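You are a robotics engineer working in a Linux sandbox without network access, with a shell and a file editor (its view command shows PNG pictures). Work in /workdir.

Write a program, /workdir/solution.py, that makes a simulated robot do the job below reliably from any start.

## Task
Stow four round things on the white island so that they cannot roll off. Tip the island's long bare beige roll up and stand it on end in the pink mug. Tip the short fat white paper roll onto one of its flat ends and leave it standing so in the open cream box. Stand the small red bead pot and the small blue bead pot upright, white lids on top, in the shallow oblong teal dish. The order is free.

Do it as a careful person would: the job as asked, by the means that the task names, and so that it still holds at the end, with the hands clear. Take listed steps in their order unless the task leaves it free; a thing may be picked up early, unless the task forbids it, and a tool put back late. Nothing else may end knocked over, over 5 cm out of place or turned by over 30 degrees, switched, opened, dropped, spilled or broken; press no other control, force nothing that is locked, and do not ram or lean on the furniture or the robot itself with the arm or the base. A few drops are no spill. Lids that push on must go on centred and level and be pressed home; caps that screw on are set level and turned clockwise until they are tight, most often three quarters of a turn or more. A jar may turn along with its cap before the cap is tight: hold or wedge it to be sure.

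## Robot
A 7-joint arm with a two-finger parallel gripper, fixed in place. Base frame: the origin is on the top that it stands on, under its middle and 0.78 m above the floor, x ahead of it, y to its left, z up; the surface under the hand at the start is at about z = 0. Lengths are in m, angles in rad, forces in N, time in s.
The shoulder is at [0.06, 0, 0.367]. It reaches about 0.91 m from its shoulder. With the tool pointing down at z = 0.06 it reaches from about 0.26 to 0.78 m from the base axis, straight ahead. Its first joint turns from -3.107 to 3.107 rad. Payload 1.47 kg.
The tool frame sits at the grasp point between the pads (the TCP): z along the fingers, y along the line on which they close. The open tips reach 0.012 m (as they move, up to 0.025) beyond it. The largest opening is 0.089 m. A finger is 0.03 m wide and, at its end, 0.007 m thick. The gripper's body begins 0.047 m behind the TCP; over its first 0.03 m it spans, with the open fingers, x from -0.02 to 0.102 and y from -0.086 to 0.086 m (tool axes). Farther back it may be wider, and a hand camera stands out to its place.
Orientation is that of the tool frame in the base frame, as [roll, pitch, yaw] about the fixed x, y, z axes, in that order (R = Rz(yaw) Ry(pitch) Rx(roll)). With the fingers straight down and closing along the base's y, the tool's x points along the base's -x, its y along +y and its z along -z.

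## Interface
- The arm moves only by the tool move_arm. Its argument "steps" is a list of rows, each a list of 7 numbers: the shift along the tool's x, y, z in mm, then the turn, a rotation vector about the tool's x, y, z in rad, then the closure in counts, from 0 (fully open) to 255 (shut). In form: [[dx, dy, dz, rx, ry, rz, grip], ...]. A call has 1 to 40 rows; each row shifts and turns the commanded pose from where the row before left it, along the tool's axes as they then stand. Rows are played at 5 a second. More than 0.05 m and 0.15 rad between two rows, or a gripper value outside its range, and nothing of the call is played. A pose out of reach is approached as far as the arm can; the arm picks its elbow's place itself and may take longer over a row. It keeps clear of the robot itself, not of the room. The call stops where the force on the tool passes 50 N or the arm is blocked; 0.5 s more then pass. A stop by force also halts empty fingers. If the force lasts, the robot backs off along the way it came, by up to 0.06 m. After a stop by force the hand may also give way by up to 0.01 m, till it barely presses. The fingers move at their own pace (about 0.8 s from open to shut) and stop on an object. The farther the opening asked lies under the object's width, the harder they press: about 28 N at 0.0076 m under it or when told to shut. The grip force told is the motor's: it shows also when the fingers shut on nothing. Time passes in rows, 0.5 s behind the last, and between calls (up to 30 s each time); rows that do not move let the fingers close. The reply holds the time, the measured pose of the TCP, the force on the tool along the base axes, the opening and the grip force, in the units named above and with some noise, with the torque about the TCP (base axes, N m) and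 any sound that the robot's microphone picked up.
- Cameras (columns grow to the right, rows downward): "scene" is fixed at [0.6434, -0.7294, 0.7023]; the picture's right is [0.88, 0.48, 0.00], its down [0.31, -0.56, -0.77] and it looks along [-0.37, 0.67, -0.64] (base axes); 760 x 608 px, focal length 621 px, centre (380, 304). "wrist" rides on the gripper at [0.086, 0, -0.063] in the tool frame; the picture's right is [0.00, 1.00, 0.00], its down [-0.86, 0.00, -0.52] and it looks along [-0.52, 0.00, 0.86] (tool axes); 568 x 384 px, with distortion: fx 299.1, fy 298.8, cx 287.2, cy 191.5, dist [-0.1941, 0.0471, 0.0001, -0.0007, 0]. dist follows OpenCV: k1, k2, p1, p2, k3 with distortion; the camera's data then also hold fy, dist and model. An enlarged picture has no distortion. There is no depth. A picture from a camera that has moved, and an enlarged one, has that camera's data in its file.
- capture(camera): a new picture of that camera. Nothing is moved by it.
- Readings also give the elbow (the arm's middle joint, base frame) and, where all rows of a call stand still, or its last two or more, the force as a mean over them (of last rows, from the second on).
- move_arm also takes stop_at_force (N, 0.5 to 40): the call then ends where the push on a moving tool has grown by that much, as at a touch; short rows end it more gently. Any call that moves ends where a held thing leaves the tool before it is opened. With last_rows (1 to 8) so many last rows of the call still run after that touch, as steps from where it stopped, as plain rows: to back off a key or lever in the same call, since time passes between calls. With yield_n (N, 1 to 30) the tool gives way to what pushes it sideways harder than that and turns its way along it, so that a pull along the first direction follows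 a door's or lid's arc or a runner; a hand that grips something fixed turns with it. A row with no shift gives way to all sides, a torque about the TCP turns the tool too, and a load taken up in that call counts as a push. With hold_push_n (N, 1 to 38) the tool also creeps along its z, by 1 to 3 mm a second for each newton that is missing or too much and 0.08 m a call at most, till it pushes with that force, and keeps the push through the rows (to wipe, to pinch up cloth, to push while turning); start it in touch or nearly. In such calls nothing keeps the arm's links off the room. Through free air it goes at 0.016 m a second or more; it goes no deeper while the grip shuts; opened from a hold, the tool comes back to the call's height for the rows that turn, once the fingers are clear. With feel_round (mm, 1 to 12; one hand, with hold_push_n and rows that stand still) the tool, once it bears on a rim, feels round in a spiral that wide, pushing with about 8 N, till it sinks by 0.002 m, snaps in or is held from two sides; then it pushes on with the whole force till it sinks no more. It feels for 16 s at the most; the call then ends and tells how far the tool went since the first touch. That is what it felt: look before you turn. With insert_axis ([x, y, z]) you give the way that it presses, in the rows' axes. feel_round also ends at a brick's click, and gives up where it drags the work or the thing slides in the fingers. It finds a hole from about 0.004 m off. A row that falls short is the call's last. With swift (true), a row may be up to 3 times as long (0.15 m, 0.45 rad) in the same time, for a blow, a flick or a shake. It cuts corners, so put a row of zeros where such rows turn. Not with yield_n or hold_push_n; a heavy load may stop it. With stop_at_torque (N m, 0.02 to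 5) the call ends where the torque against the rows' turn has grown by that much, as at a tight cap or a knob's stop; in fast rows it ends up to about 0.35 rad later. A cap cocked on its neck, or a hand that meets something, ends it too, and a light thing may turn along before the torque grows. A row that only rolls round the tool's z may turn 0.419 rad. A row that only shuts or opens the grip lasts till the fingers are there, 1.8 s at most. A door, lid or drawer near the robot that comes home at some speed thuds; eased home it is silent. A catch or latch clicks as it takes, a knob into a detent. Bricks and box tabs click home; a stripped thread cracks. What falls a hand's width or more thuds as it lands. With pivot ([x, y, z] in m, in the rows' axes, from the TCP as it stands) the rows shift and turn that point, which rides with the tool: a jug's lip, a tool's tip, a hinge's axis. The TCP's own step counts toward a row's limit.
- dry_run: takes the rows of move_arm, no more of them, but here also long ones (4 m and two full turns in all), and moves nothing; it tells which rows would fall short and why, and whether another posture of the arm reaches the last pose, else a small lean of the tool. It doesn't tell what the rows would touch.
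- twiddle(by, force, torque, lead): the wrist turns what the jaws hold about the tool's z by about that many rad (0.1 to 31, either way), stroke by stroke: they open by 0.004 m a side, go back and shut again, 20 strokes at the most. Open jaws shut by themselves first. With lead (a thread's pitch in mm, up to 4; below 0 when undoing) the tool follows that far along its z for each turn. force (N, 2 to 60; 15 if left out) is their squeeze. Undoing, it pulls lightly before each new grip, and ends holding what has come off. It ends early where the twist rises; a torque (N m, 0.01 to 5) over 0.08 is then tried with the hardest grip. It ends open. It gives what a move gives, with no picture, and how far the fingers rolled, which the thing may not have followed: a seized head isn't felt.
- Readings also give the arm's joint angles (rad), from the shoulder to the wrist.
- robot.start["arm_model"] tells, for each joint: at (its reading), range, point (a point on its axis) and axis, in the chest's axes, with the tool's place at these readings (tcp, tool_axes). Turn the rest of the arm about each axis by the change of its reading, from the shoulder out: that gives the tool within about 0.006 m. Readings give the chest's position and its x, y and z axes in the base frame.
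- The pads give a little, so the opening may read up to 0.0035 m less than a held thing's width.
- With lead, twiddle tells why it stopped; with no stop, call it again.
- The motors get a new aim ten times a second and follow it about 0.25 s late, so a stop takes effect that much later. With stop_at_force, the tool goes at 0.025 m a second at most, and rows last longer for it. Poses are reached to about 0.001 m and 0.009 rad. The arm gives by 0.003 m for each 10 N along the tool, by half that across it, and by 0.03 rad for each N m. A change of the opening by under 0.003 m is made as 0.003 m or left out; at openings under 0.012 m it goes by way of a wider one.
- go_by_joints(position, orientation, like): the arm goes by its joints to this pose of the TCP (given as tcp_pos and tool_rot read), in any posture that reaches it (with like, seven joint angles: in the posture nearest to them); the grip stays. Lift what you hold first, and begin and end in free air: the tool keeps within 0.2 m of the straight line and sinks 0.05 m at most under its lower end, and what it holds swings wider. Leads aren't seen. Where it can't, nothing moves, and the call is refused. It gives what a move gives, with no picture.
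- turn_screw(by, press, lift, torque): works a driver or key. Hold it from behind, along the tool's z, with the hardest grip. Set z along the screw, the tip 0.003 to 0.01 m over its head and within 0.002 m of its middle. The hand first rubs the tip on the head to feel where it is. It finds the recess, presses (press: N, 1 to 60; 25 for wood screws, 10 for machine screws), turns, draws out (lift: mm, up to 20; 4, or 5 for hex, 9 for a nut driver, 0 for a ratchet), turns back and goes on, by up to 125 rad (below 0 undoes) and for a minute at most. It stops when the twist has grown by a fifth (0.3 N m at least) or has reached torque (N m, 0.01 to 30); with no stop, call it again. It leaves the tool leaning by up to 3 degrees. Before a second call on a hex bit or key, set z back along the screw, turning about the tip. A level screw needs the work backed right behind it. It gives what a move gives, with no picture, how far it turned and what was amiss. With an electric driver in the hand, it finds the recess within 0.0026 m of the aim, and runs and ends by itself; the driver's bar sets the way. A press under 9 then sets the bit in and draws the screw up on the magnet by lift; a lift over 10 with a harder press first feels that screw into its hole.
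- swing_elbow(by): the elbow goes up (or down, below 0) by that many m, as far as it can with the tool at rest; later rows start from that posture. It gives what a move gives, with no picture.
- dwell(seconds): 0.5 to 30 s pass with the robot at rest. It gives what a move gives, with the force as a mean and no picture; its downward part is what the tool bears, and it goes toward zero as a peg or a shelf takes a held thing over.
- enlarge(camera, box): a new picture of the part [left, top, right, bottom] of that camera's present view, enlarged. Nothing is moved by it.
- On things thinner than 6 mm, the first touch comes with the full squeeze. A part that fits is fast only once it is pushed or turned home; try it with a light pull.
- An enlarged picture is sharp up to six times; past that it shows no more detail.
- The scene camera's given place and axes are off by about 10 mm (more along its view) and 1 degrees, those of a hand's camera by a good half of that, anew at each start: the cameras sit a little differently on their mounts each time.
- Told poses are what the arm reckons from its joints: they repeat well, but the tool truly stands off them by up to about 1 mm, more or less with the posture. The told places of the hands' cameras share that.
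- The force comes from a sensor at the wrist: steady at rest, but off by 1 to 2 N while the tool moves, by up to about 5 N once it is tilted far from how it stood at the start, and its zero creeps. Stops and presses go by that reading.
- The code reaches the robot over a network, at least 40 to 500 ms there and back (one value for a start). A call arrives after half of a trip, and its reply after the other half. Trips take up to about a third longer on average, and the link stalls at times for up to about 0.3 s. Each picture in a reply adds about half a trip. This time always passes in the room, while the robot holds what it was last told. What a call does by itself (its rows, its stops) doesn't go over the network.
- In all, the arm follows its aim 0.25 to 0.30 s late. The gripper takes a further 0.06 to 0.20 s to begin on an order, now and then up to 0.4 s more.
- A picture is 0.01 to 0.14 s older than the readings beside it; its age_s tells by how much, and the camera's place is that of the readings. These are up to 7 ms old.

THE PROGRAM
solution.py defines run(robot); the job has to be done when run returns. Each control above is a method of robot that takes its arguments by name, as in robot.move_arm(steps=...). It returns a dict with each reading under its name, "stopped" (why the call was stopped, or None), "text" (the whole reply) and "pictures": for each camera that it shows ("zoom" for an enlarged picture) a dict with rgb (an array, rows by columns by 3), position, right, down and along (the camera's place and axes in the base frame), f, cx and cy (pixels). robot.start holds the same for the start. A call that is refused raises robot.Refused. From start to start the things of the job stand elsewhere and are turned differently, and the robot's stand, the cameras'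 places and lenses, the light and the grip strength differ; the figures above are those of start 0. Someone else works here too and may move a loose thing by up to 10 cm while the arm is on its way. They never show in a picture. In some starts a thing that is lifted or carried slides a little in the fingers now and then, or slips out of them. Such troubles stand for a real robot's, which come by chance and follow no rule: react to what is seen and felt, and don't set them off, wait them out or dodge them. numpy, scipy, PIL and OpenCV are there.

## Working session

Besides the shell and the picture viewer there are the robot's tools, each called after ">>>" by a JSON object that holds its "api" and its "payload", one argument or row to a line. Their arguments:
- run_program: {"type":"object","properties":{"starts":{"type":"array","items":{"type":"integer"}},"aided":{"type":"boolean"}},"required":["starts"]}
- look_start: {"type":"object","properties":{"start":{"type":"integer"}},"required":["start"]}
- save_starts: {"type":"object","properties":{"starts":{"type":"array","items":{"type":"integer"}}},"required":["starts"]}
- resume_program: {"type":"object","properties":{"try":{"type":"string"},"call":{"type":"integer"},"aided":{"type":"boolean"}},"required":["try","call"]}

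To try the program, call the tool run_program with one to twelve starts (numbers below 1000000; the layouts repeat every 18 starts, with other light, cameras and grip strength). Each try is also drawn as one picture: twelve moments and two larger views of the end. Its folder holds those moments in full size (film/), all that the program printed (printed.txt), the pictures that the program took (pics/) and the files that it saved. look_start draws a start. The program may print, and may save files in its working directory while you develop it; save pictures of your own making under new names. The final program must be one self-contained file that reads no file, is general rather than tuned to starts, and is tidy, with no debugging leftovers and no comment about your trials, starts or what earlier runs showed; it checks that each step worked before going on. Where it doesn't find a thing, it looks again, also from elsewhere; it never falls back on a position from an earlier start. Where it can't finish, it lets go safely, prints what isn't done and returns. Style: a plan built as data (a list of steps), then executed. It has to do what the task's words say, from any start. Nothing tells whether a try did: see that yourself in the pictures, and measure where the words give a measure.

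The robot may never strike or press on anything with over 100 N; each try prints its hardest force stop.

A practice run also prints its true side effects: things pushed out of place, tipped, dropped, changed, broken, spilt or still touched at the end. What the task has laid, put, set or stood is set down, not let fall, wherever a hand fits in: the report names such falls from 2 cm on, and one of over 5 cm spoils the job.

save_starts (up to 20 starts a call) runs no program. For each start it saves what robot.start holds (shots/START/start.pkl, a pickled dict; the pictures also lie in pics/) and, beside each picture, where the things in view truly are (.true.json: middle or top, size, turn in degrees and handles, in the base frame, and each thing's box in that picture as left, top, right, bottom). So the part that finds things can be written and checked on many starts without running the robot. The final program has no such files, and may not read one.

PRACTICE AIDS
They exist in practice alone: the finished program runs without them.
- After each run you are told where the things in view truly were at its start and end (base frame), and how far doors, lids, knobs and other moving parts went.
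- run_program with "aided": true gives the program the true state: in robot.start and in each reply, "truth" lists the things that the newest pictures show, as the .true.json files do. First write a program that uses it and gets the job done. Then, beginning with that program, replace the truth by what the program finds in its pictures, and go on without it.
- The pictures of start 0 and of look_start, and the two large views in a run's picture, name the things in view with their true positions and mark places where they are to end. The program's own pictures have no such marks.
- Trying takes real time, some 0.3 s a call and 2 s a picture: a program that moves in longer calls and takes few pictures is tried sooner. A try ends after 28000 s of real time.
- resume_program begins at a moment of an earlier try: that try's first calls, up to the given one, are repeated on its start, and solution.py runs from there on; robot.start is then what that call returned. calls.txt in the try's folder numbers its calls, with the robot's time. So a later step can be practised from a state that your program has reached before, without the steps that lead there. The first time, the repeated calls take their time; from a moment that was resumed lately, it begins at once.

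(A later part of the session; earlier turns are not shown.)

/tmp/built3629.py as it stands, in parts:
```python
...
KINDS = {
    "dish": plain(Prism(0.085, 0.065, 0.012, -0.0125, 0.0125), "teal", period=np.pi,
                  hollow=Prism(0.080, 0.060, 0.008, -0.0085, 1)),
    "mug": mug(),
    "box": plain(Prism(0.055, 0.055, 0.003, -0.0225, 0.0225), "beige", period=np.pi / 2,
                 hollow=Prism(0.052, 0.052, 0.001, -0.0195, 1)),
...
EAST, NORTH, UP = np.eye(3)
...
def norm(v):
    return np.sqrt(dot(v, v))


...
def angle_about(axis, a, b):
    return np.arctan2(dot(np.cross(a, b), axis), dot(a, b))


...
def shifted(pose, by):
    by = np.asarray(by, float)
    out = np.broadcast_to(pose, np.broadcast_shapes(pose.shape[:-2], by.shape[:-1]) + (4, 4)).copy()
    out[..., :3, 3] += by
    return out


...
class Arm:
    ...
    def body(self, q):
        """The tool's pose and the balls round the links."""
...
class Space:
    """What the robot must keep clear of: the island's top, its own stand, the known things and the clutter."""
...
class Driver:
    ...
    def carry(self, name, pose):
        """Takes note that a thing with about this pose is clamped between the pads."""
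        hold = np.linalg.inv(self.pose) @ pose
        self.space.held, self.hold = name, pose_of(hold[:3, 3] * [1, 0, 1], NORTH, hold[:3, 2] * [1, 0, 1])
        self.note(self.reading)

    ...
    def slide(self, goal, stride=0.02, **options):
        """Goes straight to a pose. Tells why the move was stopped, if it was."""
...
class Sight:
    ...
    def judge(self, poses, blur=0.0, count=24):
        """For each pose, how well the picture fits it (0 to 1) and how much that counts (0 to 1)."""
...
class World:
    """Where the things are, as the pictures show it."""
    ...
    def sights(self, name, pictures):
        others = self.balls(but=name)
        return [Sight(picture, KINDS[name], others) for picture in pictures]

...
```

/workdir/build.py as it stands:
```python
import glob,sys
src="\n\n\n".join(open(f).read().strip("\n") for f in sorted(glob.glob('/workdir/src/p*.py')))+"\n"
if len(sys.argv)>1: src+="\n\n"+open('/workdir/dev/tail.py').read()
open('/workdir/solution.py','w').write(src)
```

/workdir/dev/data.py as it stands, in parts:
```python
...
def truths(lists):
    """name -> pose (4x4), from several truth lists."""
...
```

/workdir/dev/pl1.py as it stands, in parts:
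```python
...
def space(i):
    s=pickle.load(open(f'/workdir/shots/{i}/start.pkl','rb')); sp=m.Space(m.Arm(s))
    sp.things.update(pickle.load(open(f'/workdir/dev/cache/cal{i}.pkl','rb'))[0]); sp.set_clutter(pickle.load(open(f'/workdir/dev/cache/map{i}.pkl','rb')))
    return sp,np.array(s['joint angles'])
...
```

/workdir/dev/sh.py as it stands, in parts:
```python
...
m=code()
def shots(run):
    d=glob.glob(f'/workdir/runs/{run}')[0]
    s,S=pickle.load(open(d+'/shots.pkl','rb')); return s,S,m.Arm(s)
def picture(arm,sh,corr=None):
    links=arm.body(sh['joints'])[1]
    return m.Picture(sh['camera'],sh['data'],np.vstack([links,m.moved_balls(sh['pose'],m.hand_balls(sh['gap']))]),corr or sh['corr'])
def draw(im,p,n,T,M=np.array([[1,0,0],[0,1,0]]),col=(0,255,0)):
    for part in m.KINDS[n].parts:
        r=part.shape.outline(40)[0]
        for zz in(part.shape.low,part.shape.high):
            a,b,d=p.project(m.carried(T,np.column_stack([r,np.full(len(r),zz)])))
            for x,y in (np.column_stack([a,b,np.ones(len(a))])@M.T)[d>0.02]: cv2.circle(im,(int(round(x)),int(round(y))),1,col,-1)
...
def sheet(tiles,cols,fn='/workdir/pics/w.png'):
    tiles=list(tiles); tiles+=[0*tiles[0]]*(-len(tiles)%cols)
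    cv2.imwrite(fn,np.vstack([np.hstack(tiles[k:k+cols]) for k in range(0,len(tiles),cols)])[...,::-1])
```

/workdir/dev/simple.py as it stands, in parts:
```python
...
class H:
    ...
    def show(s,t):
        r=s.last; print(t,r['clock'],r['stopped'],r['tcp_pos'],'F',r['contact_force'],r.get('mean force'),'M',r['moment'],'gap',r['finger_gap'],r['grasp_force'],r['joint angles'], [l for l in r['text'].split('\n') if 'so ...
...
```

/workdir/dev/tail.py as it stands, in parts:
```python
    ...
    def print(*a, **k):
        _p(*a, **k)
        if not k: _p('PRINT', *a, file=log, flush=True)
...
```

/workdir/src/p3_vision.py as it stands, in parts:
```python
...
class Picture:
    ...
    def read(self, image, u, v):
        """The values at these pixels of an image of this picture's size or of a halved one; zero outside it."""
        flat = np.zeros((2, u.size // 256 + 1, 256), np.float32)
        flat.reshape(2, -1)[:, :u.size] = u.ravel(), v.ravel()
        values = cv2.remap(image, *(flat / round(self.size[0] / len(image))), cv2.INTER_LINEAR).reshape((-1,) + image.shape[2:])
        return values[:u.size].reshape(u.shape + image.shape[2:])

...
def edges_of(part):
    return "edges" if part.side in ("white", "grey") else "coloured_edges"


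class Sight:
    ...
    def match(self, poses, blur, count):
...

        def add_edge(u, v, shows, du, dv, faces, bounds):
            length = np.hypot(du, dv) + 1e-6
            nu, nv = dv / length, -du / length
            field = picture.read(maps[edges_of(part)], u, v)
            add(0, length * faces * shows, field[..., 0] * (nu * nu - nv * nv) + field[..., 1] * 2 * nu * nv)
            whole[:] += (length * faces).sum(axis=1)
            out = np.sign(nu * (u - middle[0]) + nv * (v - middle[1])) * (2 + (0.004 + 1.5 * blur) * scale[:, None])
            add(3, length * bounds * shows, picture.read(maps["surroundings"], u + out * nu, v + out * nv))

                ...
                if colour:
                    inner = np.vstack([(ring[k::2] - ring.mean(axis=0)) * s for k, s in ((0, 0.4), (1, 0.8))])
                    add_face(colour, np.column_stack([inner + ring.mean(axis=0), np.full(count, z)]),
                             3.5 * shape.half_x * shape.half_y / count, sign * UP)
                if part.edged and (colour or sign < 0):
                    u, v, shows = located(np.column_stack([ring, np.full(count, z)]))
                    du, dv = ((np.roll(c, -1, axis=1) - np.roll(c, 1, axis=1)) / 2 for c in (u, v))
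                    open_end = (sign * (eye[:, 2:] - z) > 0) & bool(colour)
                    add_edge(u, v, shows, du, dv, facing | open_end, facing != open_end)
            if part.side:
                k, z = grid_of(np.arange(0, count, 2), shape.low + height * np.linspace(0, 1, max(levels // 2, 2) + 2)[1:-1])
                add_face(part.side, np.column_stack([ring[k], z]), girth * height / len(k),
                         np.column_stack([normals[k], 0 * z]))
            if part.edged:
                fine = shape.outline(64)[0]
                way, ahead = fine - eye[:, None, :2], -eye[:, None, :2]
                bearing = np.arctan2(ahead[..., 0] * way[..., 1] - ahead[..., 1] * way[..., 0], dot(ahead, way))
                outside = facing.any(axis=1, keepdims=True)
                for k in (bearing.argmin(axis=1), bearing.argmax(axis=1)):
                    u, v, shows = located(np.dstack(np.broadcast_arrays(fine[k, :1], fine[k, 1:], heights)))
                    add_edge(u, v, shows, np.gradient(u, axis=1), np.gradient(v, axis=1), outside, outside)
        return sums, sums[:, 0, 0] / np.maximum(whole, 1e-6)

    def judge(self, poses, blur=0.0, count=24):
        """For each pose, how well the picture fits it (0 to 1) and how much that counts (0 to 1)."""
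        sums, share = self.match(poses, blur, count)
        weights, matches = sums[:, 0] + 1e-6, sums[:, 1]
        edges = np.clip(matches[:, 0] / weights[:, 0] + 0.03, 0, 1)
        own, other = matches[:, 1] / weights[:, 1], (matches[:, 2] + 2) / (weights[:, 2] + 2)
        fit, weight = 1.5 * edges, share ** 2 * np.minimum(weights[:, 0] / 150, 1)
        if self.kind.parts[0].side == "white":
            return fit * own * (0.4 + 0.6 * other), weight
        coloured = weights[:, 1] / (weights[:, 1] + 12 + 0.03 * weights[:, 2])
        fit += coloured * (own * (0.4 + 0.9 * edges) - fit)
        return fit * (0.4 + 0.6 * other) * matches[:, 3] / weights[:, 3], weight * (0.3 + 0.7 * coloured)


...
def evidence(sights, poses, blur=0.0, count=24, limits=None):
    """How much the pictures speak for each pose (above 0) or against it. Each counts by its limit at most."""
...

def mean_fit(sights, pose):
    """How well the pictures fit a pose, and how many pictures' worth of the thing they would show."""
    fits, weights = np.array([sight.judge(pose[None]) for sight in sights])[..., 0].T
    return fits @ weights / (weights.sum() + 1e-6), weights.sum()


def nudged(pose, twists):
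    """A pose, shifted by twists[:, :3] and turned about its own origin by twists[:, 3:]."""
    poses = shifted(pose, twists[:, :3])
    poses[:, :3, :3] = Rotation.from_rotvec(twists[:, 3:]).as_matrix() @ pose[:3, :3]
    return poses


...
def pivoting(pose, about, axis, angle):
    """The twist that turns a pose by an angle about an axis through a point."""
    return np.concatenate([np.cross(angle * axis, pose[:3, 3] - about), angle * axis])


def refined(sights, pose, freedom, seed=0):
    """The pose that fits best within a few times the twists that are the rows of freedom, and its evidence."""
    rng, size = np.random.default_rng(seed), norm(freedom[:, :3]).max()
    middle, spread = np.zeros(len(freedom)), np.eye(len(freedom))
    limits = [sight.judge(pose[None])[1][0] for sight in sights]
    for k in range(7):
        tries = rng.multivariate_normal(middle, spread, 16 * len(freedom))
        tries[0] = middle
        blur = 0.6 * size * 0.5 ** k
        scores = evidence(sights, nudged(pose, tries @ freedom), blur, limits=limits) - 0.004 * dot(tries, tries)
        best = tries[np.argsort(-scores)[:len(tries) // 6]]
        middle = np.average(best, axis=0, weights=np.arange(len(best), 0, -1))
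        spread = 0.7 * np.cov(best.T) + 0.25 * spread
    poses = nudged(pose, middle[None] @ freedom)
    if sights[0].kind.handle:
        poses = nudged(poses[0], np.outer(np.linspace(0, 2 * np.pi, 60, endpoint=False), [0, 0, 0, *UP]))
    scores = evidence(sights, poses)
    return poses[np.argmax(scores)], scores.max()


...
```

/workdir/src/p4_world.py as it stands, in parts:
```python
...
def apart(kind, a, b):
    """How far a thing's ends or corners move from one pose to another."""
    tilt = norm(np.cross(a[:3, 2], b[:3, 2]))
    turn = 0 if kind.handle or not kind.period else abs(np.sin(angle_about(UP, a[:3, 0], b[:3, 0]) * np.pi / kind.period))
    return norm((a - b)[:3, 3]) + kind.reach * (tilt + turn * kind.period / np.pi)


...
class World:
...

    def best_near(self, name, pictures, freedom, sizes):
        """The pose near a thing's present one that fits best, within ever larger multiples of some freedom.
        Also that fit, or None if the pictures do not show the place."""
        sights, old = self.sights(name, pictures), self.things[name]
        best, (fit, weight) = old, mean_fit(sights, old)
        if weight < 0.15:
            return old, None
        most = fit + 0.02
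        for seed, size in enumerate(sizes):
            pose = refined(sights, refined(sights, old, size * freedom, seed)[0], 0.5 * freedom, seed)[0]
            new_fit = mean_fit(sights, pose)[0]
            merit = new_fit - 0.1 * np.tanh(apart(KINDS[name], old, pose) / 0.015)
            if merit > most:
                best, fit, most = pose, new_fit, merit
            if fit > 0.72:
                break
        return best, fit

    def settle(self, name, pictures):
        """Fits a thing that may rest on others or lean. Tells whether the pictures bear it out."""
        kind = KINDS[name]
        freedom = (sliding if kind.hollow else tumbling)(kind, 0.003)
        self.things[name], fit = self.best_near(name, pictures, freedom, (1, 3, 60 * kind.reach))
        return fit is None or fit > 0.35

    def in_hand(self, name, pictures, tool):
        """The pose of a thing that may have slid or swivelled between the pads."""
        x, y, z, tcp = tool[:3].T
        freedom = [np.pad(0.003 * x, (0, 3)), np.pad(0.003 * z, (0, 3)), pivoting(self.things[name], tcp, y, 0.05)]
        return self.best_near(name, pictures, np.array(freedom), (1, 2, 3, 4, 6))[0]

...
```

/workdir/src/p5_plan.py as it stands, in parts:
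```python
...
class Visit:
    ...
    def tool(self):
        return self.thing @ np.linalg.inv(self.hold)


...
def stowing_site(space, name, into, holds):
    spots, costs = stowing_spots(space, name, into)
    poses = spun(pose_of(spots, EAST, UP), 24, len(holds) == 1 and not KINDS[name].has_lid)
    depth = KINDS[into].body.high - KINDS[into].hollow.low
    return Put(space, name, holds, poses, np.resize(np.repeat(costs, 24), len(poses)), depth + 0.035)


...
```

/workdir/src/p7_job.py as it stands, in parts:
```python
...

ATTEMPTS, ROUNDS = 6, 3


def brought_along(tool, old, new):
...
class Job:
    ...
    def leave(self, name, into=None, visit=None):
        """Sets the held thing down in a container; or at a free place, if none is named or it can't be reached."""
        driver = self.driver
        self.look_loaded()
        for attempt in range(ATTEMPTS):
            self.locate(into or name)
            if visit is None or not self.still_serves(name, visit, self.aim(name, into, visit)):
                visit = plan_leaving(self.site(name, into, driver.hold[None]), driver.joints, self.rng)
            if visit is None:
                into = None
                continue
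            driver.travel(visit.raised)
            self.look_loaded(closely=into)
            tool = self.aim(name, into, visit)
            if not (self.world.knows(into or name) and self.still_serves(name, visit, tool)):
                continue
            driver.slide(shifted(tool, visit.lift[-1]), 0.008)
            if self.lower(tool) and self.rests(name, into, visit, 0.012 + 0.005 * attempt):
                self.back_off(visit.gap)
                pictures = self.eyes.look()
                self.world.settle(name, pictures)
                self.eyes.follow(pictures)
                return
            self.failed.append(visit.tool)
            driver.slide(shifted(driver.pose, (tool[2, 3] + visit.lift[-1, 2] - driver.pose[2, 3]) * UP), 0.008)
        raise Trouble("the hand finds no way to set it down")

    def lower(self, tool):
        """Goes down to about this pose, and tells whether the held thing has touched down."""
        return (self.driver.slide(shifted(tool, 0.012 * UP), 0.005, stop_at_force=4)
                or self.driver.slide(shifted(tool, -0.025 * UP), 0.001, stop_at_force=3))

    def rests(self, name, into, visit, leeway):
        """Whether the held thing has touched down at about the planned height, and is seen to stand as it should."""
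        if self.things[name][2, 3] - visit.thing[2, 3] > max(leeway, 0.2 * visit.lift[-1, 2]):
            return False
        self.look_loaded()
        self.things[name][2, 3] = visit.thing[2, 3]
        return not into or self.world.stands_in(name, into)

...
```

```bash
cd /workdir/dev && grep -n " pic " ../runs/014_start8/log.txt | awk -F' +' '$0~/ 20[0-9]\.| 21[0-9]\.| 22[0-9]\./' | cut -c1-90; cat > v1.py <<'EOF'
from sh import *
s,S,arm=shots(sys.argv[1]); n=sys.argv[2]; tiles=[]
for k in map(int,sys.argv[3:]):
    x=S[k]; p=picture(arm,x); tr=truths([x['truth'] or []])[0].get(n)
    t=[ (q['centre'],q.get('yaw')) for q in x['truth'] or [] if q['name']=={'long roll':'bracelet roll','paper roll':'till roll'}.get(n,'sealed bead pot')]
    print(k,x['camera'],x['clock'],x['things'][n][:3,3].round(3),t)
    im=np.clip(p.rgb,0,255).astype(np.uint8); draw(im,p,n,x['things'][n]); tiles.append(cv2.resize(im,(480,384) if x['camera']=='scene' else (568,384)))
tiles=[np.pad(t,((0,0),(0,568-t.shape[1]),(0,0))) for t in tiles]
sheet(tiles,2)
EOF
```

```text
176: 200.9 cpu   68    pic 47 scene ['take']
177: 200.9 cpu   68    pic 48 wrist ['take']
181: 207.4 cpu   68    pic 49 scene ['take']
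182: 207.4 cpu   68    pic 50 wrist ['take']
188: 214.4 cpu   69    pic 51 scene ['leave']
189: 214.4 cpu   69    pic 52 wrist ['leave']
196: 224.4 cpu   71    pic 53 scene ['leave']
197: 224.4 cpu   71    pic 54 wrist ['leave']
```

```bash
cd /workdir/dev && python3 v1.py 014_start8 "long roll" 49 50 51 52 53 54
```

```text
49 scene 207.4 [ 0.045 -0.238  0.021] [([-0.003, -0.277, 0.021], -146.0)]
50 wrist 207.4 [ 0.045 -0.238  0.021] [([-0.003, -0.277, 0.021], -146.0)]
51 scene 214.4 [ 0.045 -0.238  0.1  ] [([-0.005, -0.272, 0.1], -146.0)]
52 wrist 214.4 [ 0.045 -0.238  0.1  ] [([-0.005, -0.272, 0.1], -146.0)]
53 scene 224.4 [0.021 0.35  0.265] [([0.021, 0.35, 0.325], -91.0)]
54 wrist 224.4 [0.021 0.35  0.265] [([0.021, 0.35, 0.325], -90.0)]
```

View /workdir/pics/w.png

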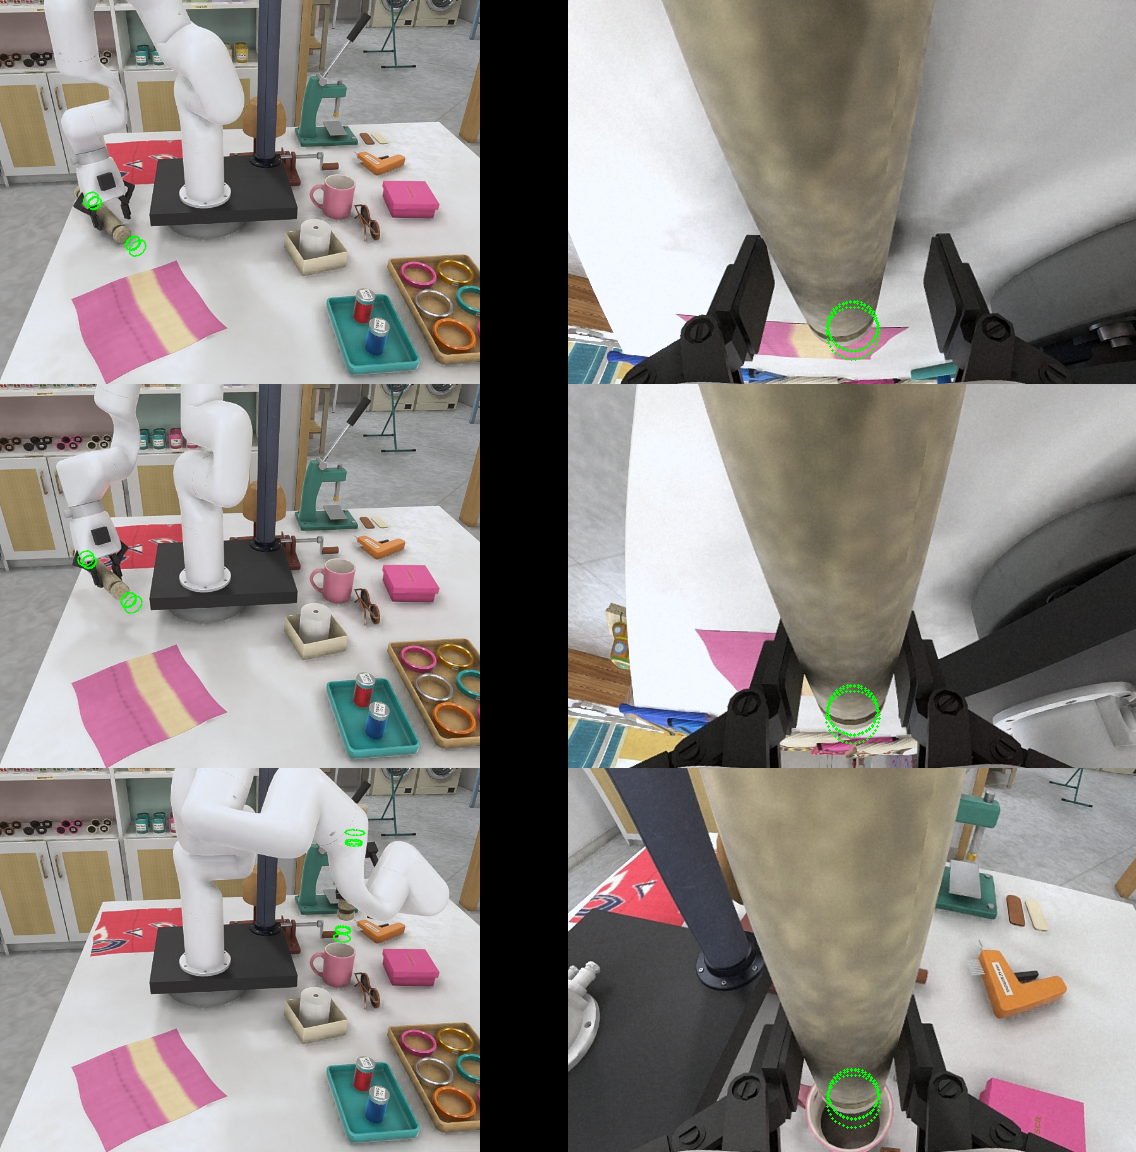

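```bash
cd /workdir/dev && cat ih.py; cat > v2.py <<'EOF'
from sh import *
s,S,arm=shots('014_start8'); n='long roll'
np.set_printoptions(linewidth=200,precision=2,suppress=True)
d=np.arange(-0.1,0.101,0.01); print(d*100)
for k in range(49,55):
    x=S[k]; p=picture(arm,x); sp=m.Space(arm); sp.things.update(x['things']); w=m.World(sp)
    T=x['things'][n]; si=w.sights(n,[p])[0]
    for blur in (0,0.004):
        f,wt=si.judge(m.shifted(T,np.outer(d,T[:3,2])),blur); print(k,x['camera'][0],f, wt[[0,10,20]])
EOF
python3 v2.py
```

```text
import sys; sys.path.insert(0,'/workdir/dev')
from sh import *
TN={'red pot':'sealed bead pot','blue pot':'sealed bead pot','paper roll':'till roll','long roll':'bracelet roll'}
def true_centre(sh,n,near,extra=()):
    c=[np.array(t['centre']) for t in list(sh['truth'])+list(extra) if t['name']==TN[n]]
    return min(c,key=lambda c:np.linalg.norm(c-near)) if c else None
if __name__=='__main__':
  for run in sys.argv[1:]:
    s,S,arm=shots(run); hold=None; count=0
    for k,sh in enumerate(S):
        if sh['camera']!='wrist': continue
        if not sh['held']: hold=None; count=0; continue
        if 'rests' in sh['where'] or S[k-1]['camera']!='scene': continue
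        n=sh['held']
        if hold is None: hold=np.linalg.inv(sh['pose'])@sh['things'][n]
        count+=1
        if count>2: continue
        P=[picture(arm,S[k-1]),picture(arm,sh)]; w=m.World(m.Space(arm)); w.things.update(sh['things']); tool=sh['pose']
        nom=tool@hold; c=true_centre(sh,n,nom[:3,3],S[k-1]['truth'])
        def err(p):
            d=(p[:3,3]-c)@tool[:3,:3]*1000; return f"{d[0]:4.0f}{d[2]:4.0f} {np.degrees(m.angle_about(tool[:3,1],nom[:3,2],p[:3,2])):5.1f}"
        line=f"{run[4:]:9s}{k:3d} {n[:5]} nom {err(nom)} f{m.mean_fit(w.sights(n,P),nom)[0]:.2f}"
        for dx,dz,a in((0,0,0),(0.008,0,0),(0,-0.01,0),(0,0,0.2),(-0.01,0.005,-0.3)):
            w.things[n]=m.nudged(nom,(m.pivoting(nom,tool[:3,3],tool[:3,1],a)+np.pad(dx*tool[:3,0]+dz*tool[:3,2],(0,3)))[None])[0]
            p=w.in_hand(n,P,tool); line+=f" |{err(p)} f{m.mean_fit(w.sights(n,P),p)[0]:.2f}"
        print(line.replace('f0.','f.'),flush=True)
[-10.  -9.  -8.  -7.  -6.  -5.  -4.  -3.  -2.  -1.  -0.   1.   2.   3.   4.   5.   6.   7.   8.   9.  10.]
49 s [0.17 0.18 0.21 0.4  0.31 0.18 0.16 0.17 0.2  0.22 0.18 0.14 0.11 0.1  0.16 0.13 0.09 0.08 0.08 0.08 0.07] [0.36 0.51 0.93]
49 s [0.27 0.3  0.43 0.57 0.5  0.33 0.26 0.28 0.3  0.31 0.28 0.19 0.14 0.13 0.17 0.17 0.14 0.12 0.1  0.09 0.08] [0.36 0.51 0.93]
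50 w [0.15 0.32 0.29 0.31 0.27 0.29 0.25 0.27 0.24 0.26 0.25 0.09 0.1  0.09 0.09 0.07 0.08 0.07 0.07 0.08 0.1 ] [0.   0.01 0.84]
50 w [0.34 0.47 0.47 0.48 0.41 0.44 0.37 0.41 0.33 0.35 0.38 0.15 0.16 0.14 0.12 0.11 0.14 0.14 0.15 0.17 0.18] [0.   0.01 0.84]
51 s [0.1  0.11 0.12 0.11 0.14 0.17 0.17 0.17 0.16 0.18 0.23 0.23 0.24 0.22 0.25 0.24 0.71 0.41 0.23 0.2  0.2 ] [0.8  0.44 0.32]
51 s [0.11 0.13 0.13 0.13 0.15 0.18 0.18 0.17 0.16 0.21 0.26 0.26 0.26 0.27 0.32 0.44 0.62 0.59 0.38 0.31 0.3 ] [0.8  0.44 0.32]
52 w [0.12 0.13 0.13 0.11 0.12 0.11 0.15 0.16 0.18 0.37 0.47 0.43 0.36 0.46 0.43 0.44 0.48 0.47 0.44 0.47 0.2 ] [0.64 0.   0.  ]
52 w [0.26 0.27 0.24 0.23 0.21 0.18 0.25 0.31 0.33 0.74 0.78 0.78 0.73 0.8  0.75 0.82 0.77 0.81 0.74 0.77 0.57] [0.64 0.   0.  ]
53 s [0.1  0.16 0.12 0.07 0.08 0.09 0.06 0.03 0.06 0.12 0.1  0.05 0.09 0.18 0.25 0.18 0.66 0.15 0.07 0.08 0.19] [0.16 0.09 0.08]
53 s [0.1  0.13 0.11 0.08 0.08 0.08 0.06 0.05 0.08 0.11 0.1  0.06 0.1  0.2  0.24 0.29 0.52 0.31 0.07 0.06 0.12] [0.16 0.09 0.08]
54 w [0.11 0.13 0.11 0.11 0.11 0.11 0.12 0.15 0.17 0.36 0.43 0.42 0.42 0.41 0.4  0.39 0.38 0.43 0.37 0.39 0.19] [0.64 0.   0.  ]
54 w [0.3  0.28 0.24 0.22 0.21 0.17 0.26 0.26 0.32 0.63 0.78 0.84 0.89 0.86 0.72 0.76 0.59 0.71 0.61 0.68 0.63] [0.64 0.   0.  ]
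```

```bash
cd /workdir && python3 - <<'EOF'
p='src/p3_vision.py'; s=open(p).read()
old=s[s.index("        def add_edge(u, v, shows, du, dv, faces, bounds):"):s.index("            field = picture.read(maps[edges_of(part)], u, v)")]
new='''        def add_edge(u, v, shows, du, dv, spacing, faces, bounds):
            length = np.hypot(du, dv) + 1e-6
            nu, nv, length = dv / length, -du / length, np.minimum(length, 1.2 * spacing * scale[:, None])
'''
s=s.replace(old,new)
s=s.replace("add_edge(u, v, shows, du, dv, facing | open_end, facing != open_end)","add_edge(u, v, shows, du, dv, girth / count, facing | open_end, facing != open_end)")
s=s.replace("add_edge(u, v, shows, np.gradient(u, axis=1), np.gradient(v, axis=1), outside, outside)","add_edge(u, v, shows, *np.gradient([u, v], axis=2), height / levels, outside, outside)")
open(p,'w').write(s)

p='src/p4_world.py'; s=open(p).read()
old=s[s.index("    def best_near("):s.index("    def settle(")]
new='''    def best_near(self, name, pictures, freedom, sizes):
        """The pose near a thing's present one that fits best, slid along its axis or within ever larger multiples
        of some freedom. Also that fit, or None if the pictures do not show the place."""
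        kind, sights, old = KINDS[name], self.sights(name, pictures), self.things[name]
        best, (fit, weight) = old, mean_fit(sights, old)
        if weight < 0.15:
            return old, None
        starts, most = [(old, size) for size in sizes], fit + 0.02
        if name == self.space.held:
            slid = shifted(old, np.outer(np.arange(-0.8, 0.8, 0.004 / kind.body.high) * kind.body.high, old[:3, 2]))
            starts.insert(1, (slid[np.argmax(evidence(sights, slid, 0.002, limits=weights(sights, old)))], 1))
        for seed, (start, size) in enumerate(starts):
            pose = refined(sights, refined(sights, start, size * freedom, seed)[0], 0.5 * freedom, seed)[0]
            new_fit = mean_fit(sights, pose)[0]
            merit = new_fit - 0.1 * np.tanh(apart(kind, old, pose) / 0.015)
            if merit > most:
                best, fit, most = pose, new_fit, merit
            if fit > 0.72:
                break
        return best, fit

'''
s=s.replace(old,new)
open(p,'w').write(s)
p='src/p3_vision.py'; s=open(p).read()
s=s.replace('''def mean_fit(sights, pose):
    """How well the pictures fit a pose, and how many pictures' worth of the thing they would show."""
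    fits, weights = np.array([sight.judge(pose[None]) for sight in sights])[..., 0].T
    return fits @ weights / (weights.sum() + 1e-6), weights.sum()
''','''def weights(sights, pose):
    return [sight.judge(pose[None])[1][0] for sight in sights]


def mean_fit(sights, pose):
    """How well the pictures fit a pose, and how many pictures' worth of the thing they would show."""
    fits, shares = np.array([sight.judge(pose[None]) for sight in sights])[..., 0].T
    return fits @ shares / (shares.sum() + 1e-6), shares.sum()
''')
s=s.replace("    limits = [sight.judge(pose[None])[1][0] for sight in sights]\n    for k in range(7):","    limits = weights(sights, pose)\n    for k in range(7):")
s=s.replace('''        weights, matches = sums[:, 0] + 1e-6, sums[:, 1]
        edges = np.clip(matches[:, 0] / weights[:, 0] + 0.03, 0, 1)
        own, other = matches[:, 1] / weights[:, 1], (matches[:, 2] + 2) / (weights[:, 2] + 2)
        fit, weight = 1.5 * edges, share ** 2 * np.minimum(weights[:, 0] / 150, 1)''','''        shown, matches = sums[:, 0] + 1e-6, sums[:, 1]
        edges = np.clip(matches[:, 0] / shown[:, 0] + 0.03, 0, 1)
        own, other = matches[:, 1] / shown[:, 1], (matches[:, 2] + 2) / (shown[:, 2] + 2)
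        fit, weight = 1.5 * edges, share ** 2 * np.minimum(shown[:, 0] / 150, 1)''')
s=s.replace("coloured = weights[:, 1] / (weights[:, 1] + 12 + 0.03 * weights[:, 2])","coloured = shown[:, 1] / (shown[:, 1] + 12 + 0.03 * shown[:, 2])").replace("matches[:, 3] / weights[:, 3]","matches[:, 3] / shown[:, 3]")
open(p,'w').write(s)
EOF
cd dev; python3 v2.py | cut -c1-140 | sed -n '1p;6,20p'; cat > ih.py <<'EOF'
import sys; sys.path.insert(0,'/workdir/dev')
from sh import *
TN={'red pot':'sealed bead pot','blue pot':'sealed bead pot','paper roll':'till roll','long roll':'bracelet roll'}
def true_centre(sh,n,near,extra=()):
    c=[np.array(t['centre']) for t in list(sh['truth'])+list(extra) if t['name']==TN[n]]
    return min(c,key=lambda c:np.linalg.norm(c-near)) if c else None
if __name__=='__main__':
  only=sys.argv[1]
  for run in sys.argv[2:]:
    s,S,arm=shots(run); hold=None; count=0
    for k,sh in enumerate(S):
        if sh['camera']!='wrist': continue
        if not sh['held']: hold=None; count=0; continue
        if 'rests' in sh['where'] or S[k-1]['camera']!='scene': continue
        n=sh['held']
        if only not in n: continue
        if hold is None: hold=np.linalg.inv(sh['pose'])@sh['things'][n]
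        count+=1
        if count>2: continue
        P=[picture(arm,S[k-1]),picture(arm,sh)]; w=m.World(m.Space(arm)); w.things.update(sh['things']); tool=sh['pose']; w.space.held=n
        nom=tool@hold; c=true_centre(sh,n,nom[:3,3],S[k-1]['truth'])
        if c is None: continue
        ax=nom[:3,2]; cr=np.cross(tool[:3,1],ax)
        def err(p):
            d=(p[:3,3]-c)*1000; return f"{d@ax:4.0f}{d@cr:4.0f}{np.degrees(m.angle_about(tool[:3,1],nom[:3,2],p[:3,2])):4.0f}"
        line=f"{run[4:]:7s}{k:3d} {n[:4]} {err(nom)} w{np.round(m.weights(w.sights(n,P),nom),1)}"
        big=0.06 if n=='long roll' else 0.012
        for da,dz,a in((0,0,0),(big,0,0),(-big,0,0),(0,0,0.2),(-0.01,0.005,-0.3)):
            w.things[n]=m.nudged(nom,(m.pivoting(nom,tool[:3,3],tool[:3,1],a)+np.pad(da*ax+dz*tool[:3,2],(0,3)))[None])[0]
            p=w.in_hand(n,P,tool); line+=f"|{err(p)} f{m.mean_fit(w.sights(n,P),p)[0]:.2f}"
        print(line.replace('f0.','.').replace('0.','.'),flush=True)
EOF
(python3 ih.py long 014_start8 014_start13 014_start14 014_start15 013_start9 > /tmp/a.txt &  python3 ih.py long 014_start21 014_start29 013_start10 011_start1 011_start5 011_start6 > /tmp/b.txt; wait); cat /tmp/a.txt /tmp/b.txt
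```

```text
[-10.  -9.  -8.  -7.  -6.  -5.  -4.  -3.  -2.  -1.  -0.   1.   2.   3.   4.   5.   6.   7.   8.   9.  10.]
51 s [0.1  0.11 0.12 0.11 0.14 0.17 0.17 0.17 0.16 0.18 0.23 0.23 0.24 0.22 0.25 0.24 0.71 0.41 0.23 0.2  0.2 ] [0.8  0.44 0.32]
51 s [0.11 0.13 0.13 0.13 0.15 0.18 0.18 0.17 0.16 0.21 0.26 0.26 0.26 0.27 0.32 0.44 0.62 0.59 0.38 0.31 0.3 ] [0.8  0.44 0.32]
52 w [0.13 0.14 0.15 0.13 0.14 0.12 0.15 0.17 0.18 0.4  0.45 0.43 0.4  0.46 0.43 0.44 0.49 0.47 0.44 0.47 0.2 ] [0.55 0.28 0.05]
52 w [0.29 0.3  0.28 0.27 0.26 0.22 0.27 0.32 0.33 0.76 0.77 0.79 0.77 0.8  0.78 0.82 0.78 0.81 0.74 0.77 0.57] [0.55 0.28 0.05]
53 s [0.1  0.16 0.12 0.07 0.08 0.09 0.06 0.03 0.06 0.12 0.1  0.05 0.09 0.18 0.25 0.18 0.66 0.15 0.07 0.08 0.19] [0.16 0.09 0.08]
53 s [0.1  0.13 0.11 0.08 0.08 0.08 0.06 0.05 0.08 0.11 0.1  0.06 0.1  0.2  0.24 0.29 0.52 0.31 0.07 0.06 0.12] [0.16 0.09 0.08]
54 w [0.13 0.14 0.13 0.12 0.13 0.12 0.13 0.16 0.16 0.37 0.43 0.41 0.41 0.41 0.39 0.39 0.4  0.43 0.37 0.39 0.19] [0.55 0.27 0.05]
54 w [0.33 0.32 0.28 0.27 0.25 0.21 0.28 0.28 0.32 0.67 0.78 0.81 0.79 0.83 0.66 0.75 0.58 0.71 0.61 0.68 0.63] [0.55 0.27 0.05]
start8  52 long  -60   0   0 w[.4 .3]|   0   0  -1 .74|   0   0  -1 .75| -62   3   1 .40|   1  11   5 .61|  -5 -27 -14 .46
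start8  54 long  -60  -0   0 w[.1 .3]| -47  -3   8 .50|   0   4   1 .61| -62  -6   4 .46| -62  -0   5 .48| -51  -1   5 .44
start8  80 long    5   3   0 w[.5 . ]|   4   2   0 .99|   4   2   0 .99|   4   2   0 .99|   4   2   1 .95|   2   1   0 .89
start8  82 long    4   3   0 w[.6 . ]|  -0  -2   0 .81|  63  -1   1 .44|  -0  -2   0 .81|  -1  -2   0 .80|  -5  -2   1 .75
start13 52 long   -2   0   0 w[.7 .3]|   0   1   0 .80|  -0   1   0 .79|  -0   1   0 .80|  -1   1   0 .80|  -1   1   0 .79
start13 54 long   -1  -1   0 w[.9 .3]|  -1  -1   0 .50|  -1  -2  -0 .53|  -2  -2  -0 .53|  -2  -2  -0 .53|  -2  -2  -0 .53
start14 56 long   -2   1   0 w[.7 .1]|  -2   1   0 .62|  -2   1  -0 .62|  -2   1  -0 .62|  -2   1  -0 .62|  -2   1  -0 .62
start14 58 long   -3   0   0 w[.  .1]|  -6   6   0 .60|  35  -3   1 .58| -63   0   0 .21|  -5   8   5 .57| -11   1  -6 .48
start15 60 long    1   0   0 w[.6 .1]|   1   0   0 .80|   1  -1  -0 .82|   1  -1  -0 .82|   1   1   1 .79|   0  -1  -0 .81
start15 62 long    2   1   0 w[.2 .1]|  -6  -2   2 .77|  -6   5  -1 .78| -58   1   0 .25|  -8  -1   3 .77|  -7   8  -2 .78
start9  52 long    0   0   0 w[.5 . ]|   0   0   0 .84|   2   1  -0 .87|   1   0   0 .86|  -1   0   2 .82|   0   4   3 .83
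start9  54 long    1   0   0 w[.9 . ]|  -3   1   0 .70|  -3   1   0 .70|  -3   1   0 .70|  -3   1   0 .70|  -3   1   0 .70
start21 70 long    3   0   0 w[.6 .2]|  -1  -1   1 .85|  -1  -1   1 .86|  -1  -1   1 .86|  -1  -1   1 .85|  -2   1  -2 .74
start21 72 long    3  -1   0 w[.9 .2]|  -2   2   1 .86|  -2   2   1 .86|  -2   1   1 .86|  -2   2   1 .86|  -2   1   1 .86
start29 72 long   -3  -0   0 w[.7 .1]|  -4   2  -0 .83|  -4   2   0 .83|  -4   2  -0 .83|  -5   2   0 .83|  -5   2   0 .83
start29 74 long   -3   0   0 w[.6 .1]|  -1   3   0 .62|  -1   3   0 .62|  -1   3   0 .62|  -1   3   0 .61|  -1   3   0 .62
start10 58 long   -3   0   0 w[.5 .3]|   1  -0   1 .78|   1  -0   1 .78|   1  -0   1 .78|  -2  -2   2 .76|   0  -0   1 .78
start10 60 long   -3  -0   0 w[.  .2]|  -4   3  -1 .80|  -4   2  -1 .80|  -4   3  -1 .80|  -0 -18  10 .59| -18  32 -17 .20
start1  62 long   -1   1   0 w[.7 .1]|  -0   0   0 .92|  -0   0   0 .92|  -0   0   0 .92|  -0   0   0 .92|  -1   0   0 .92
start1  64 long   -0  -1   0 w[.9 .1]|  -1  -1  -1 .72|  -2  -1  -1 .72|  -1  -1  -1 .72|  -2  -1  -1 .72|  -2  -1  -1 .72
start5  52 long    2   0   0 w[.7 .2]|   2   2   1 .78|   1   2   1 .80|   1   2   1 .80|   1   2   1 .80|   1   2   0 .77
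start5  54 long    2  -0   0 w[.4 .2]|   2   6   2 .58|   3   6   2 .58|   0   6  -0 .54|   3   6   2 .58|   3   6   1 .58
start6  58 long   -0   0   0 w[.8 .1]|  -0   0   0 .86|  -1   0  -0 .86|  -1  -0  -0 .86|  -1   0   0 .86|  -1  -0  -0 .86
start6  60 long    1   1   0 w[.  .1]|   1   1   0 .64|  61   1   0 .56|   0  -1   0 .68|   5  -0   1 .68|  -8   5  -7 .53
```

```bash
cd /workdir && python3 - <<'EOF'
p='src/p7_job.py'; s=open(p).read()
old='''            if self.lower(tool) and self.rests(name, into, visit, 0.012 + 0.005 * attempt):
'''
new='''            if self.lower(name, tool) and self.rests(name, into, visit, 0.012 + 0.005 * attempt):
'''
assert old in s; s=s.replace(old,new)
old=s[s.index('    def lower(self, tool):'):s.index('    def rests(')]
new='''    def lower(self, name, tool):
        """Goes down to about this pose, and tells whether the held thing has touched down.
        If it has not, it must sit higher in the fingers than was thought."""
        touched = (self.driver.slide(shifted(tool, 0.012 * UP), 0.005, stop_at_force=4)
                   or self.driver.slide(shifted(tool, -OVERTRAVEL * UP), 0.001, stop_at_force=3))
        if not touched:
            self.driver.carry(name, shifted(self.things[name], OVERTRAVEL * UP))
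        return bool(touched)

'''
s=s.replace(old,new).replace("ATTEMPTS, ROUNDS = 6, 3\n","ATTEMPTS, ROUNDS = 6, 3\nOVERTRAVEL = 0.025\n")
open(p,'w').write(s)
p='src/p5_plan.py'; s=open(p).read()
s=s.replace("depth + 0.035)","depth + 0.045)")
open(p,'w').write(s)
EOF
python3 build.py dev
```

```text
(no output)
```

>>> {"api": "run_program", "payload": {
  "starts": [16,17,12,26,25,20],
  "aided": true
}}

```text
start 16: the program ran to its end; ended at 235 s after 147 calls; force stops 0; side effects: none; picture: runs/015_start16/film.png
truly, at the start (base frame, m): bracelet roll middle [0.251, -0.138, 0.021], turned -90.0 degrees; mug middle [0.231, 0.357, 0.048], turned 141.0 degrees; till roll middle [0.613, 0.259, 0.033], turned 175.0 degrees; small gift box middle [0.391, 0.346, 0.023], turned 89.0 degrees; sealed bead pot middle [0.733, 0.069, 0.032], turned 37.0 degrees; sorting dish middle [0.592, 0.391, 0.013], turned 9.0 degrees; sealed bead pot middle [0.782, 0.271, 0.032], turned -51.0 degrees; sunglasses middle [0.302, 0.49, 0.024], turned -168.0 degrees; hat stretcher block middle [-0.046, 0.28, 0.182], slid to 0.0 (shut -0.022, open 0.0); earring holder middle [0.141, 0.502, 0.02], turned 170.0 degrees
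truly, at the end (base frame, m): bracelet roll middle [0.245, 0.345, 0.142], turned 7.0 degrees; mug middle [0.231, 0.357, 0.048], turned 141.0 degrees; till roll middle [0.392, 0.343, 0.044], turned -78.0 degrees; small gift box middle [0.391, 0.346, 0.023], turned 89.0 degrees; sealed bead pot middle [0.554, 0.386, 0.037], turned 95.0 degrees; sorting dish middle [0.592, 0.391, 0.013], turned 9.0 degrees; sealed bead pot middle [0.631, 0.399, 0.037], turned -25.0 degrees; silk neckerchief middle [0.544, -0.033, 0.0], its own corners [[0.598, 0.134, 0.001], [0.384, 0.026, 0.001], [0.492, -0.19, 0.001], [0.705, -0.082, 0.001]], 100% lying open
truly, parts that move: hat stretcher block slides from -22 (shut) to 0 (open) mm: 0 at the start, 0 to 0 on the way, 0 at the end; hat stretcher crank turns from 0 (shut) to 360 (open) degrees: 0 at the start, 0 to 0 on the way, 0 at the end; hat stretcher nut slides from -1 (shut) to 26 (open) mm: 0 at the start, 0 to 0 on the way, 0 at the end
end 235 s, cpu 56 pics 62 MB 393

start 17: the program ran to its end; ended at 289 s after 147 calls; force stops 0; side effects: none; picture: runs/015_start17/film.png
truly, at the start (base frame, m): bracelet roll middle [0.669, -0.474, 0.021], turned 134.0 degrees; mug middle [0.417, -0.433, 0.048], turned -110.0 degrees; till roll middle [0.627, -0.556, 0.033], turned 53.0 degrees; small gift box middle [0.461, -0.26, 0.023], turned -131.0 degrees; sealed bead pot middle [0.6, -0.115, 0.032], turned 91.0 degrees; sorting dish middle [0.781, -0.064, 0.013], turned 113.0 degrees; sealed bead pot middle [0.623, -0.295, 0.032], turned 46.0 degrees; hat stretcher block middle [0.194, -0.612, 0.182], slid to 0.0 (shut -0.022, open 0.0); hat stretcher crank middle [0.093, -0.44, 0.032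], turned to 0.0 degrees (shut 0.0, open 360.0); earring holder middle [0.169, -0.324, 0.02], turned -145.0 degrees; small gift box lid middle [0.113, -0.17, 0.039], turned -141.0 degrees; sunglasses middle [0.291, -0.218, 0.024], turned -123.0 degrees; small gift box middle [0.113, -0.17, 0.023], turned -141.0 degrees; tagging gun middle [-0.075, -0.347, 0.014], turned -115.0 degrees
truly, at the end (base frame, m): bracelet roll middle [0.423, -0.416, 0.142], turned 90.0 degrees; mug middle [0.417, -0.433, 0.048], turned -110.0 degrees; till roll middle [0.461, -0.26, 0.044], turned -65.0 degrees; small gift box middle [0.461, -0.26, 0.023], turned -131.0 degrees; sealed bead pot middle [0.766, -0.025, 0.037], turned 131.0 degrees; sorting dish middle [0.781, -0.064, 0.013], turned 113.0 degrees; sealed bead pot middle [0.796, -0.1, 0.037], turned 90.0 degrees; hat stretcher block middle [0.194, -0.612, 0.182], slid to 0.0 (shut -0.022, open 0.0); earring holder middle [0.169, -0.324, 0.02], turned -145.0 degrees; hat stretcher crank middle [0.093, -0.44, 0.032], turned to 0.0 degrees (shut 0.0, open 360.0); sunglasses middle [0.291, -0.218, 0.024], turned -123.0 degrees; small gift box lid middle [0.113, -0.17, 0.039], turned -141.0 degrees
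truly, parts that move: hat stretcher block slides from -22 (shut) to 0 (open) mm: 0 at the start, 0 to 0 on the way, 0 at the end; hat stretcher crank turns from 0 (shut) to 360 (open) degrees: 0 at the start, 0 to 0 on the way, 0 at the end
end 288 s, cpu 58 pics 62 MB 415

start 12: the program ran to its end; ended at 228 s after 140 calls; force stops 0; side effects: none; picture: runs/015_start12/film.png
truly, at the start (base frame, m): bracelet roll middle [0.588, -0.524, 0.021], turned 91.0 degrees; mug middle [0.332, -0.427, 0.048], turned 111.0 degrees; till roll middle [0.614, -0.284, 0.033], turned -106.0 degrees; small gift box middle [0.501, -0.208, 0.023], turned 115.0 degrees; sealed bead pot middle [0.496, -0.406, 0.032], turned -22.0 degrees; sorting dish middle [0.64, 0.029, 0.013], turned -133.0 degrees; sealed bead pot middle [0.712, -0.132, 0.032], turned -66.0 degrees; bangle middle [0.377, -0.033, 0.013], turned 169.0 degrees; bangle middle [0.443, 0.026, 0.013], turned -153.0 degrees; sunglasses middle [0.291, -0.218, 0.024], turned -123.0 degrees; bangle middle [0.318, 0.026, 0.013], turned 110.0 degrees; bangle tray middle [0.41, 0.057, 0.013], turned -135.0 degrees; bangle middle [0.497, 0.085, 0.013], turned 173.0 degrees; bangle middle [0.376, 0.088, 0.013], turned 117.0 degrees; bangle middle [0.438, 0.149, 0.013], turned 162.0 degrees; small gift box lid middle [0.113, -0.17, 0.039], turned -141.0 degrees
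truly, at the end (base frame, m): bracelet roll middle [0.338, -0.444, 0.142], turned 9.0 degrees; mug middle [0.332, -0.427, 0.048], turned 111.0 degrees; till roll middle [0.501, -0.206, 0.044], turned 93.0 degrees; small gift box middle [0.501, -0.209, 0.023], turned 115.0 degrees; sealed bead pot middle [0.668, 0.058, 0.037], turned -17.0 degrees; sorting dish middle [0.64, 0.029, 0.013], turned -133.0 degrees; sealed bead pot middle [0.614, -0.002, 0.037], turned -43.0 degrees; hat stretcher block middle [0.194, -0.612, 0.182], slid to 0.0 (shut -0.022, open 0.0); hat stretcher crank middle [0.094, -0.44, 0.032], turned to 0.0 degrees (shut 0.0, open 360.0); earring holder middle [0.169, -0.324, 0.02], turned -145.0 degrees; small gift box lid middle [0.113, -0.17, 0.039], turned -141.0 degrees; sunglasses middle [0.291, -0.218, 0.024], turned -123.0 degrees; tagging gun middle [-0.075, -0.347, 0.014], turned -115.0 degrees; small gift box middle [0.113, -0.17, 0.023], turned -141.0 degrees; tagging gun trigger middle [-0.079, -0.335, 0.014], slid to -0.0 (shut 0.0, open 0.01)
truly, parts that move: hat stretcher block slides from -22 (shut) to 0 (open) mm: 0 at the start, 0 to 0 on the way, 0 at the end; hat stretcher crank turns from 0 (shut) to 360 (open) degrees: 0 at the start, 0 to 0 on the way, 0 at the end; tagging gun trigger slides from 0 (shut) to 10 (open) mm: -0 at the start, -0 to -0 on the way, -0 at the end
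end 228 s, cpu 57 pics 62 MB 380

start 26: the program ran to its end; ended at 274 s after 155 calls; force stops 0; side effects: none; picture: runs/015_start26/film.png
truly, at the start (base frame, m): bracelet roll middle [0.043, -0.239, 0.021], turned -146.0 degrees; mug middle [0.019, 0.332, 0.048], turned -95.0 degrees; till roll middle [0.31, 0.105, 0.033], turned 175.0 degrees; small gift box middle [0.198, 0.25, 0.023], turned 12.0 degrees; sealed bead pot middle [0.305, 0.19, 0.032], turned -41.0 degrees; sorting dish middle [0.439, 0.303, 0.013], turned -180.0 degrees; sealed bead pot middle [0.497, 0.062, 0.032], turned 107.0 degrees; silk neckerchief middle [0.344, -0.132, 0.0], its own corners [[0.398, 0.034, 0.001], [0.184, -0.074, 0.001], [0.292, -0.29, 0.001], [0.505, -0.182, 0.001]], 100% lying open
truly, at the end (base frame, m): bracelet roll middle [0.008, 0.348, 0.142], turned -114.0 degrees; mug middle [0.017, 0.332, 0.048], turned -94.0 degrees; till roll middle [0.202, 0.249, 0.044], turned 166.0 degrees; small gift box middle [0.198, 0.25, 0.023], turned 12.0 degrees; sealed bead pot middle [0.401, 0.302, 0.037], turned 17.0 degrees; sorting dish middle [0.439, 0.303, 0.013], turned -180.0 degrees; sealed bead pot middle [0.481, 0.303, 0.037], turned 135.0 degrees; bangle middle [0.382, 0.455, 0.013], turned 162.0 degrees; bangle middle [0.294, 0.46, 0.013], turned 124.0 degrees; bangle middle [0.462, 0.458, 0.013], turned 128.0 degrees; bangle tray middle [0.38, 0.5, 0.013], turned 180.0 degrees; sunglasses middle [0.105, 0.399, 0.024], turned -178.0 degrees
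truly, parts that move: hat stretcher block slides from -22 (shut) to 0 (open) mm: 0 at the start, 0 to 0 on the way, 0 at the end; hat stretcher crank turns from 0 (shut) to 360 (open) degrees: 0 at the start, 0 to 0 on the way, 0 at the end; tagging gun trigger slides from 0 (shut) to 10 (open) mm: -0 at the start, -0 to -0 on the way, -0 at the end; hat stretcher nut slides from -1 (shut) to 26 (open) mm: 0 at the start, 0 to 0 on the way, 0 at the end
end 273 s, cpu 59 pics 62 MB 398

start 25: the program ran to its end; ended at 264 s after 147 calls; force stops 0; side effects: none; picture: runs/015_start25/film.png
truly, at the start (base frame, m): bracelet roll middle [0.136, -0.182, 0.021], turned 49.0 degrees; mug middle [0.301, 0.237, 0.048], turned 78.0 degrees; till roll middle [0.387, -0.028, 0.033], turned 83.0 degrees; small gift box middle [0.517, 0.077, 0.023], turned 45.0 degrees; sealed bead pot middle [0.373, 0.103, 0.032], turned 156.0 degrees; sorting dish middle [0.668, -0.238, 0.013], turned -153.0 degrees; sealed bead pot middle [0.486, -0.187, 0.032], turned 151.0 degrees; sunglasses middle [0.49, 0.274, 0.024], turned 147.0 degrees
truly, at the end (base frame, m): bracelet roll middle [0.297, 0.219, 0.142], turned 109.0 degrees; mug middle [0.301, 0.237, 0.048], turned 78.0 degrees; till roll middle [0.515, 0.074, 0.044], turned -126.0 degrees; small gift box middle [0.517, 0.077, 0.023], turned 45.0 degrees; sealed bead pot middle [0.635, -0.252, 0.037], turned 42.0 degrees; sorting dish middle [0.668, -0.238, 0.013], turned -153.0 degrees; sealed bead pot middle [0.704, -0.218, 0.037], turned 135.0 degrees; sunglasses middle [0.49, 0.274, 0.024], turned 147.0 degrees; small gift box lid middle [0.537, 0.453, 0.039], turned 129.0 degrees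; earring holder middle [0.383, 0.397, 0.02], turned 125.0 degrees; bangle middle [0.674, 0.188, 0.013], turned 79.0 degrees
truly, parts that move: hat stretcher block slides from -22 (shut) to 0 (open) mm: 0 at the start, 0 to 0 on the way, 0 at the end; hat stretcher crank turns from 0 (shut) to 360 (open) degrees: 0 at the start, 0 to 0 on the way, 0 at the end
end 263 s, cpu 57 pics 62 MB 392

start 20: the program ran to its end; ended at 318 s after 184 calls; force stops 0; side effects: none; picture: runs/015_start20/film.png
truly, at the start (base frame, m): bracelet roll middle [-0.013, 0.498, 0.021], turned 100.0 degrees; mug middle [0.352, 0.392, 0.048], turned -78.0 degrees; till roll middle [0.232, 0.454, 0.033], turned 82.0 degrees; small gift box middle [0.482, 0.404, 0.023], turned 171.0 degrees; sealed bead pot middle [0.311, 0.186, 0.032], turned -106.0 degrees; sorting dish middle [0.474, -0.004, 0.013], turned -46.0 degrees; sealed bead pot middle [0.296, 0.269, 0.032], turned 161.0 degrees
truly, at the end (base frame, m): bracelet roll middle [0.348, 0.41, 0.142], turned 117.0 degrees; mug middle [0.352, 0.392, 0.048], turned -78.0 degrees; till roll middle [0.481, 0.408, 0.044], turned -75.0 degrees; small gift box middle [0.482, 0.404, 0.023], turned 171.0 degrees; sealed bead pot middle [0.446, 0.025, 0.037], turned -141.0 degrees; sorting dish middle [0.474, -0.004, 0.013], turned -46.0 degrees; sealed bead pot middle [0.502, -0.03, 0.037], turned 83.0 degrees
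truly, parts that move: hat stretcher block slides from -22 (shut) to 0 (open) mm: 0 at the start, 0 to 0 on the way, 0 at the end; hat stretcher crank turns from 0 (shut) to 360 (open) degrees: 0 at the start, 0 to 0 on the way, 0 at the end; hat stretcher nut slides from -1 (shut) to 26 (open) mm: 0 at the start, 0 to 0 on the way, 0 at the end
red pot: it is not between the fingers
long roll: it has slipped out of the fingers
end 317 s, cpu 66 pics 77 MB 423
```

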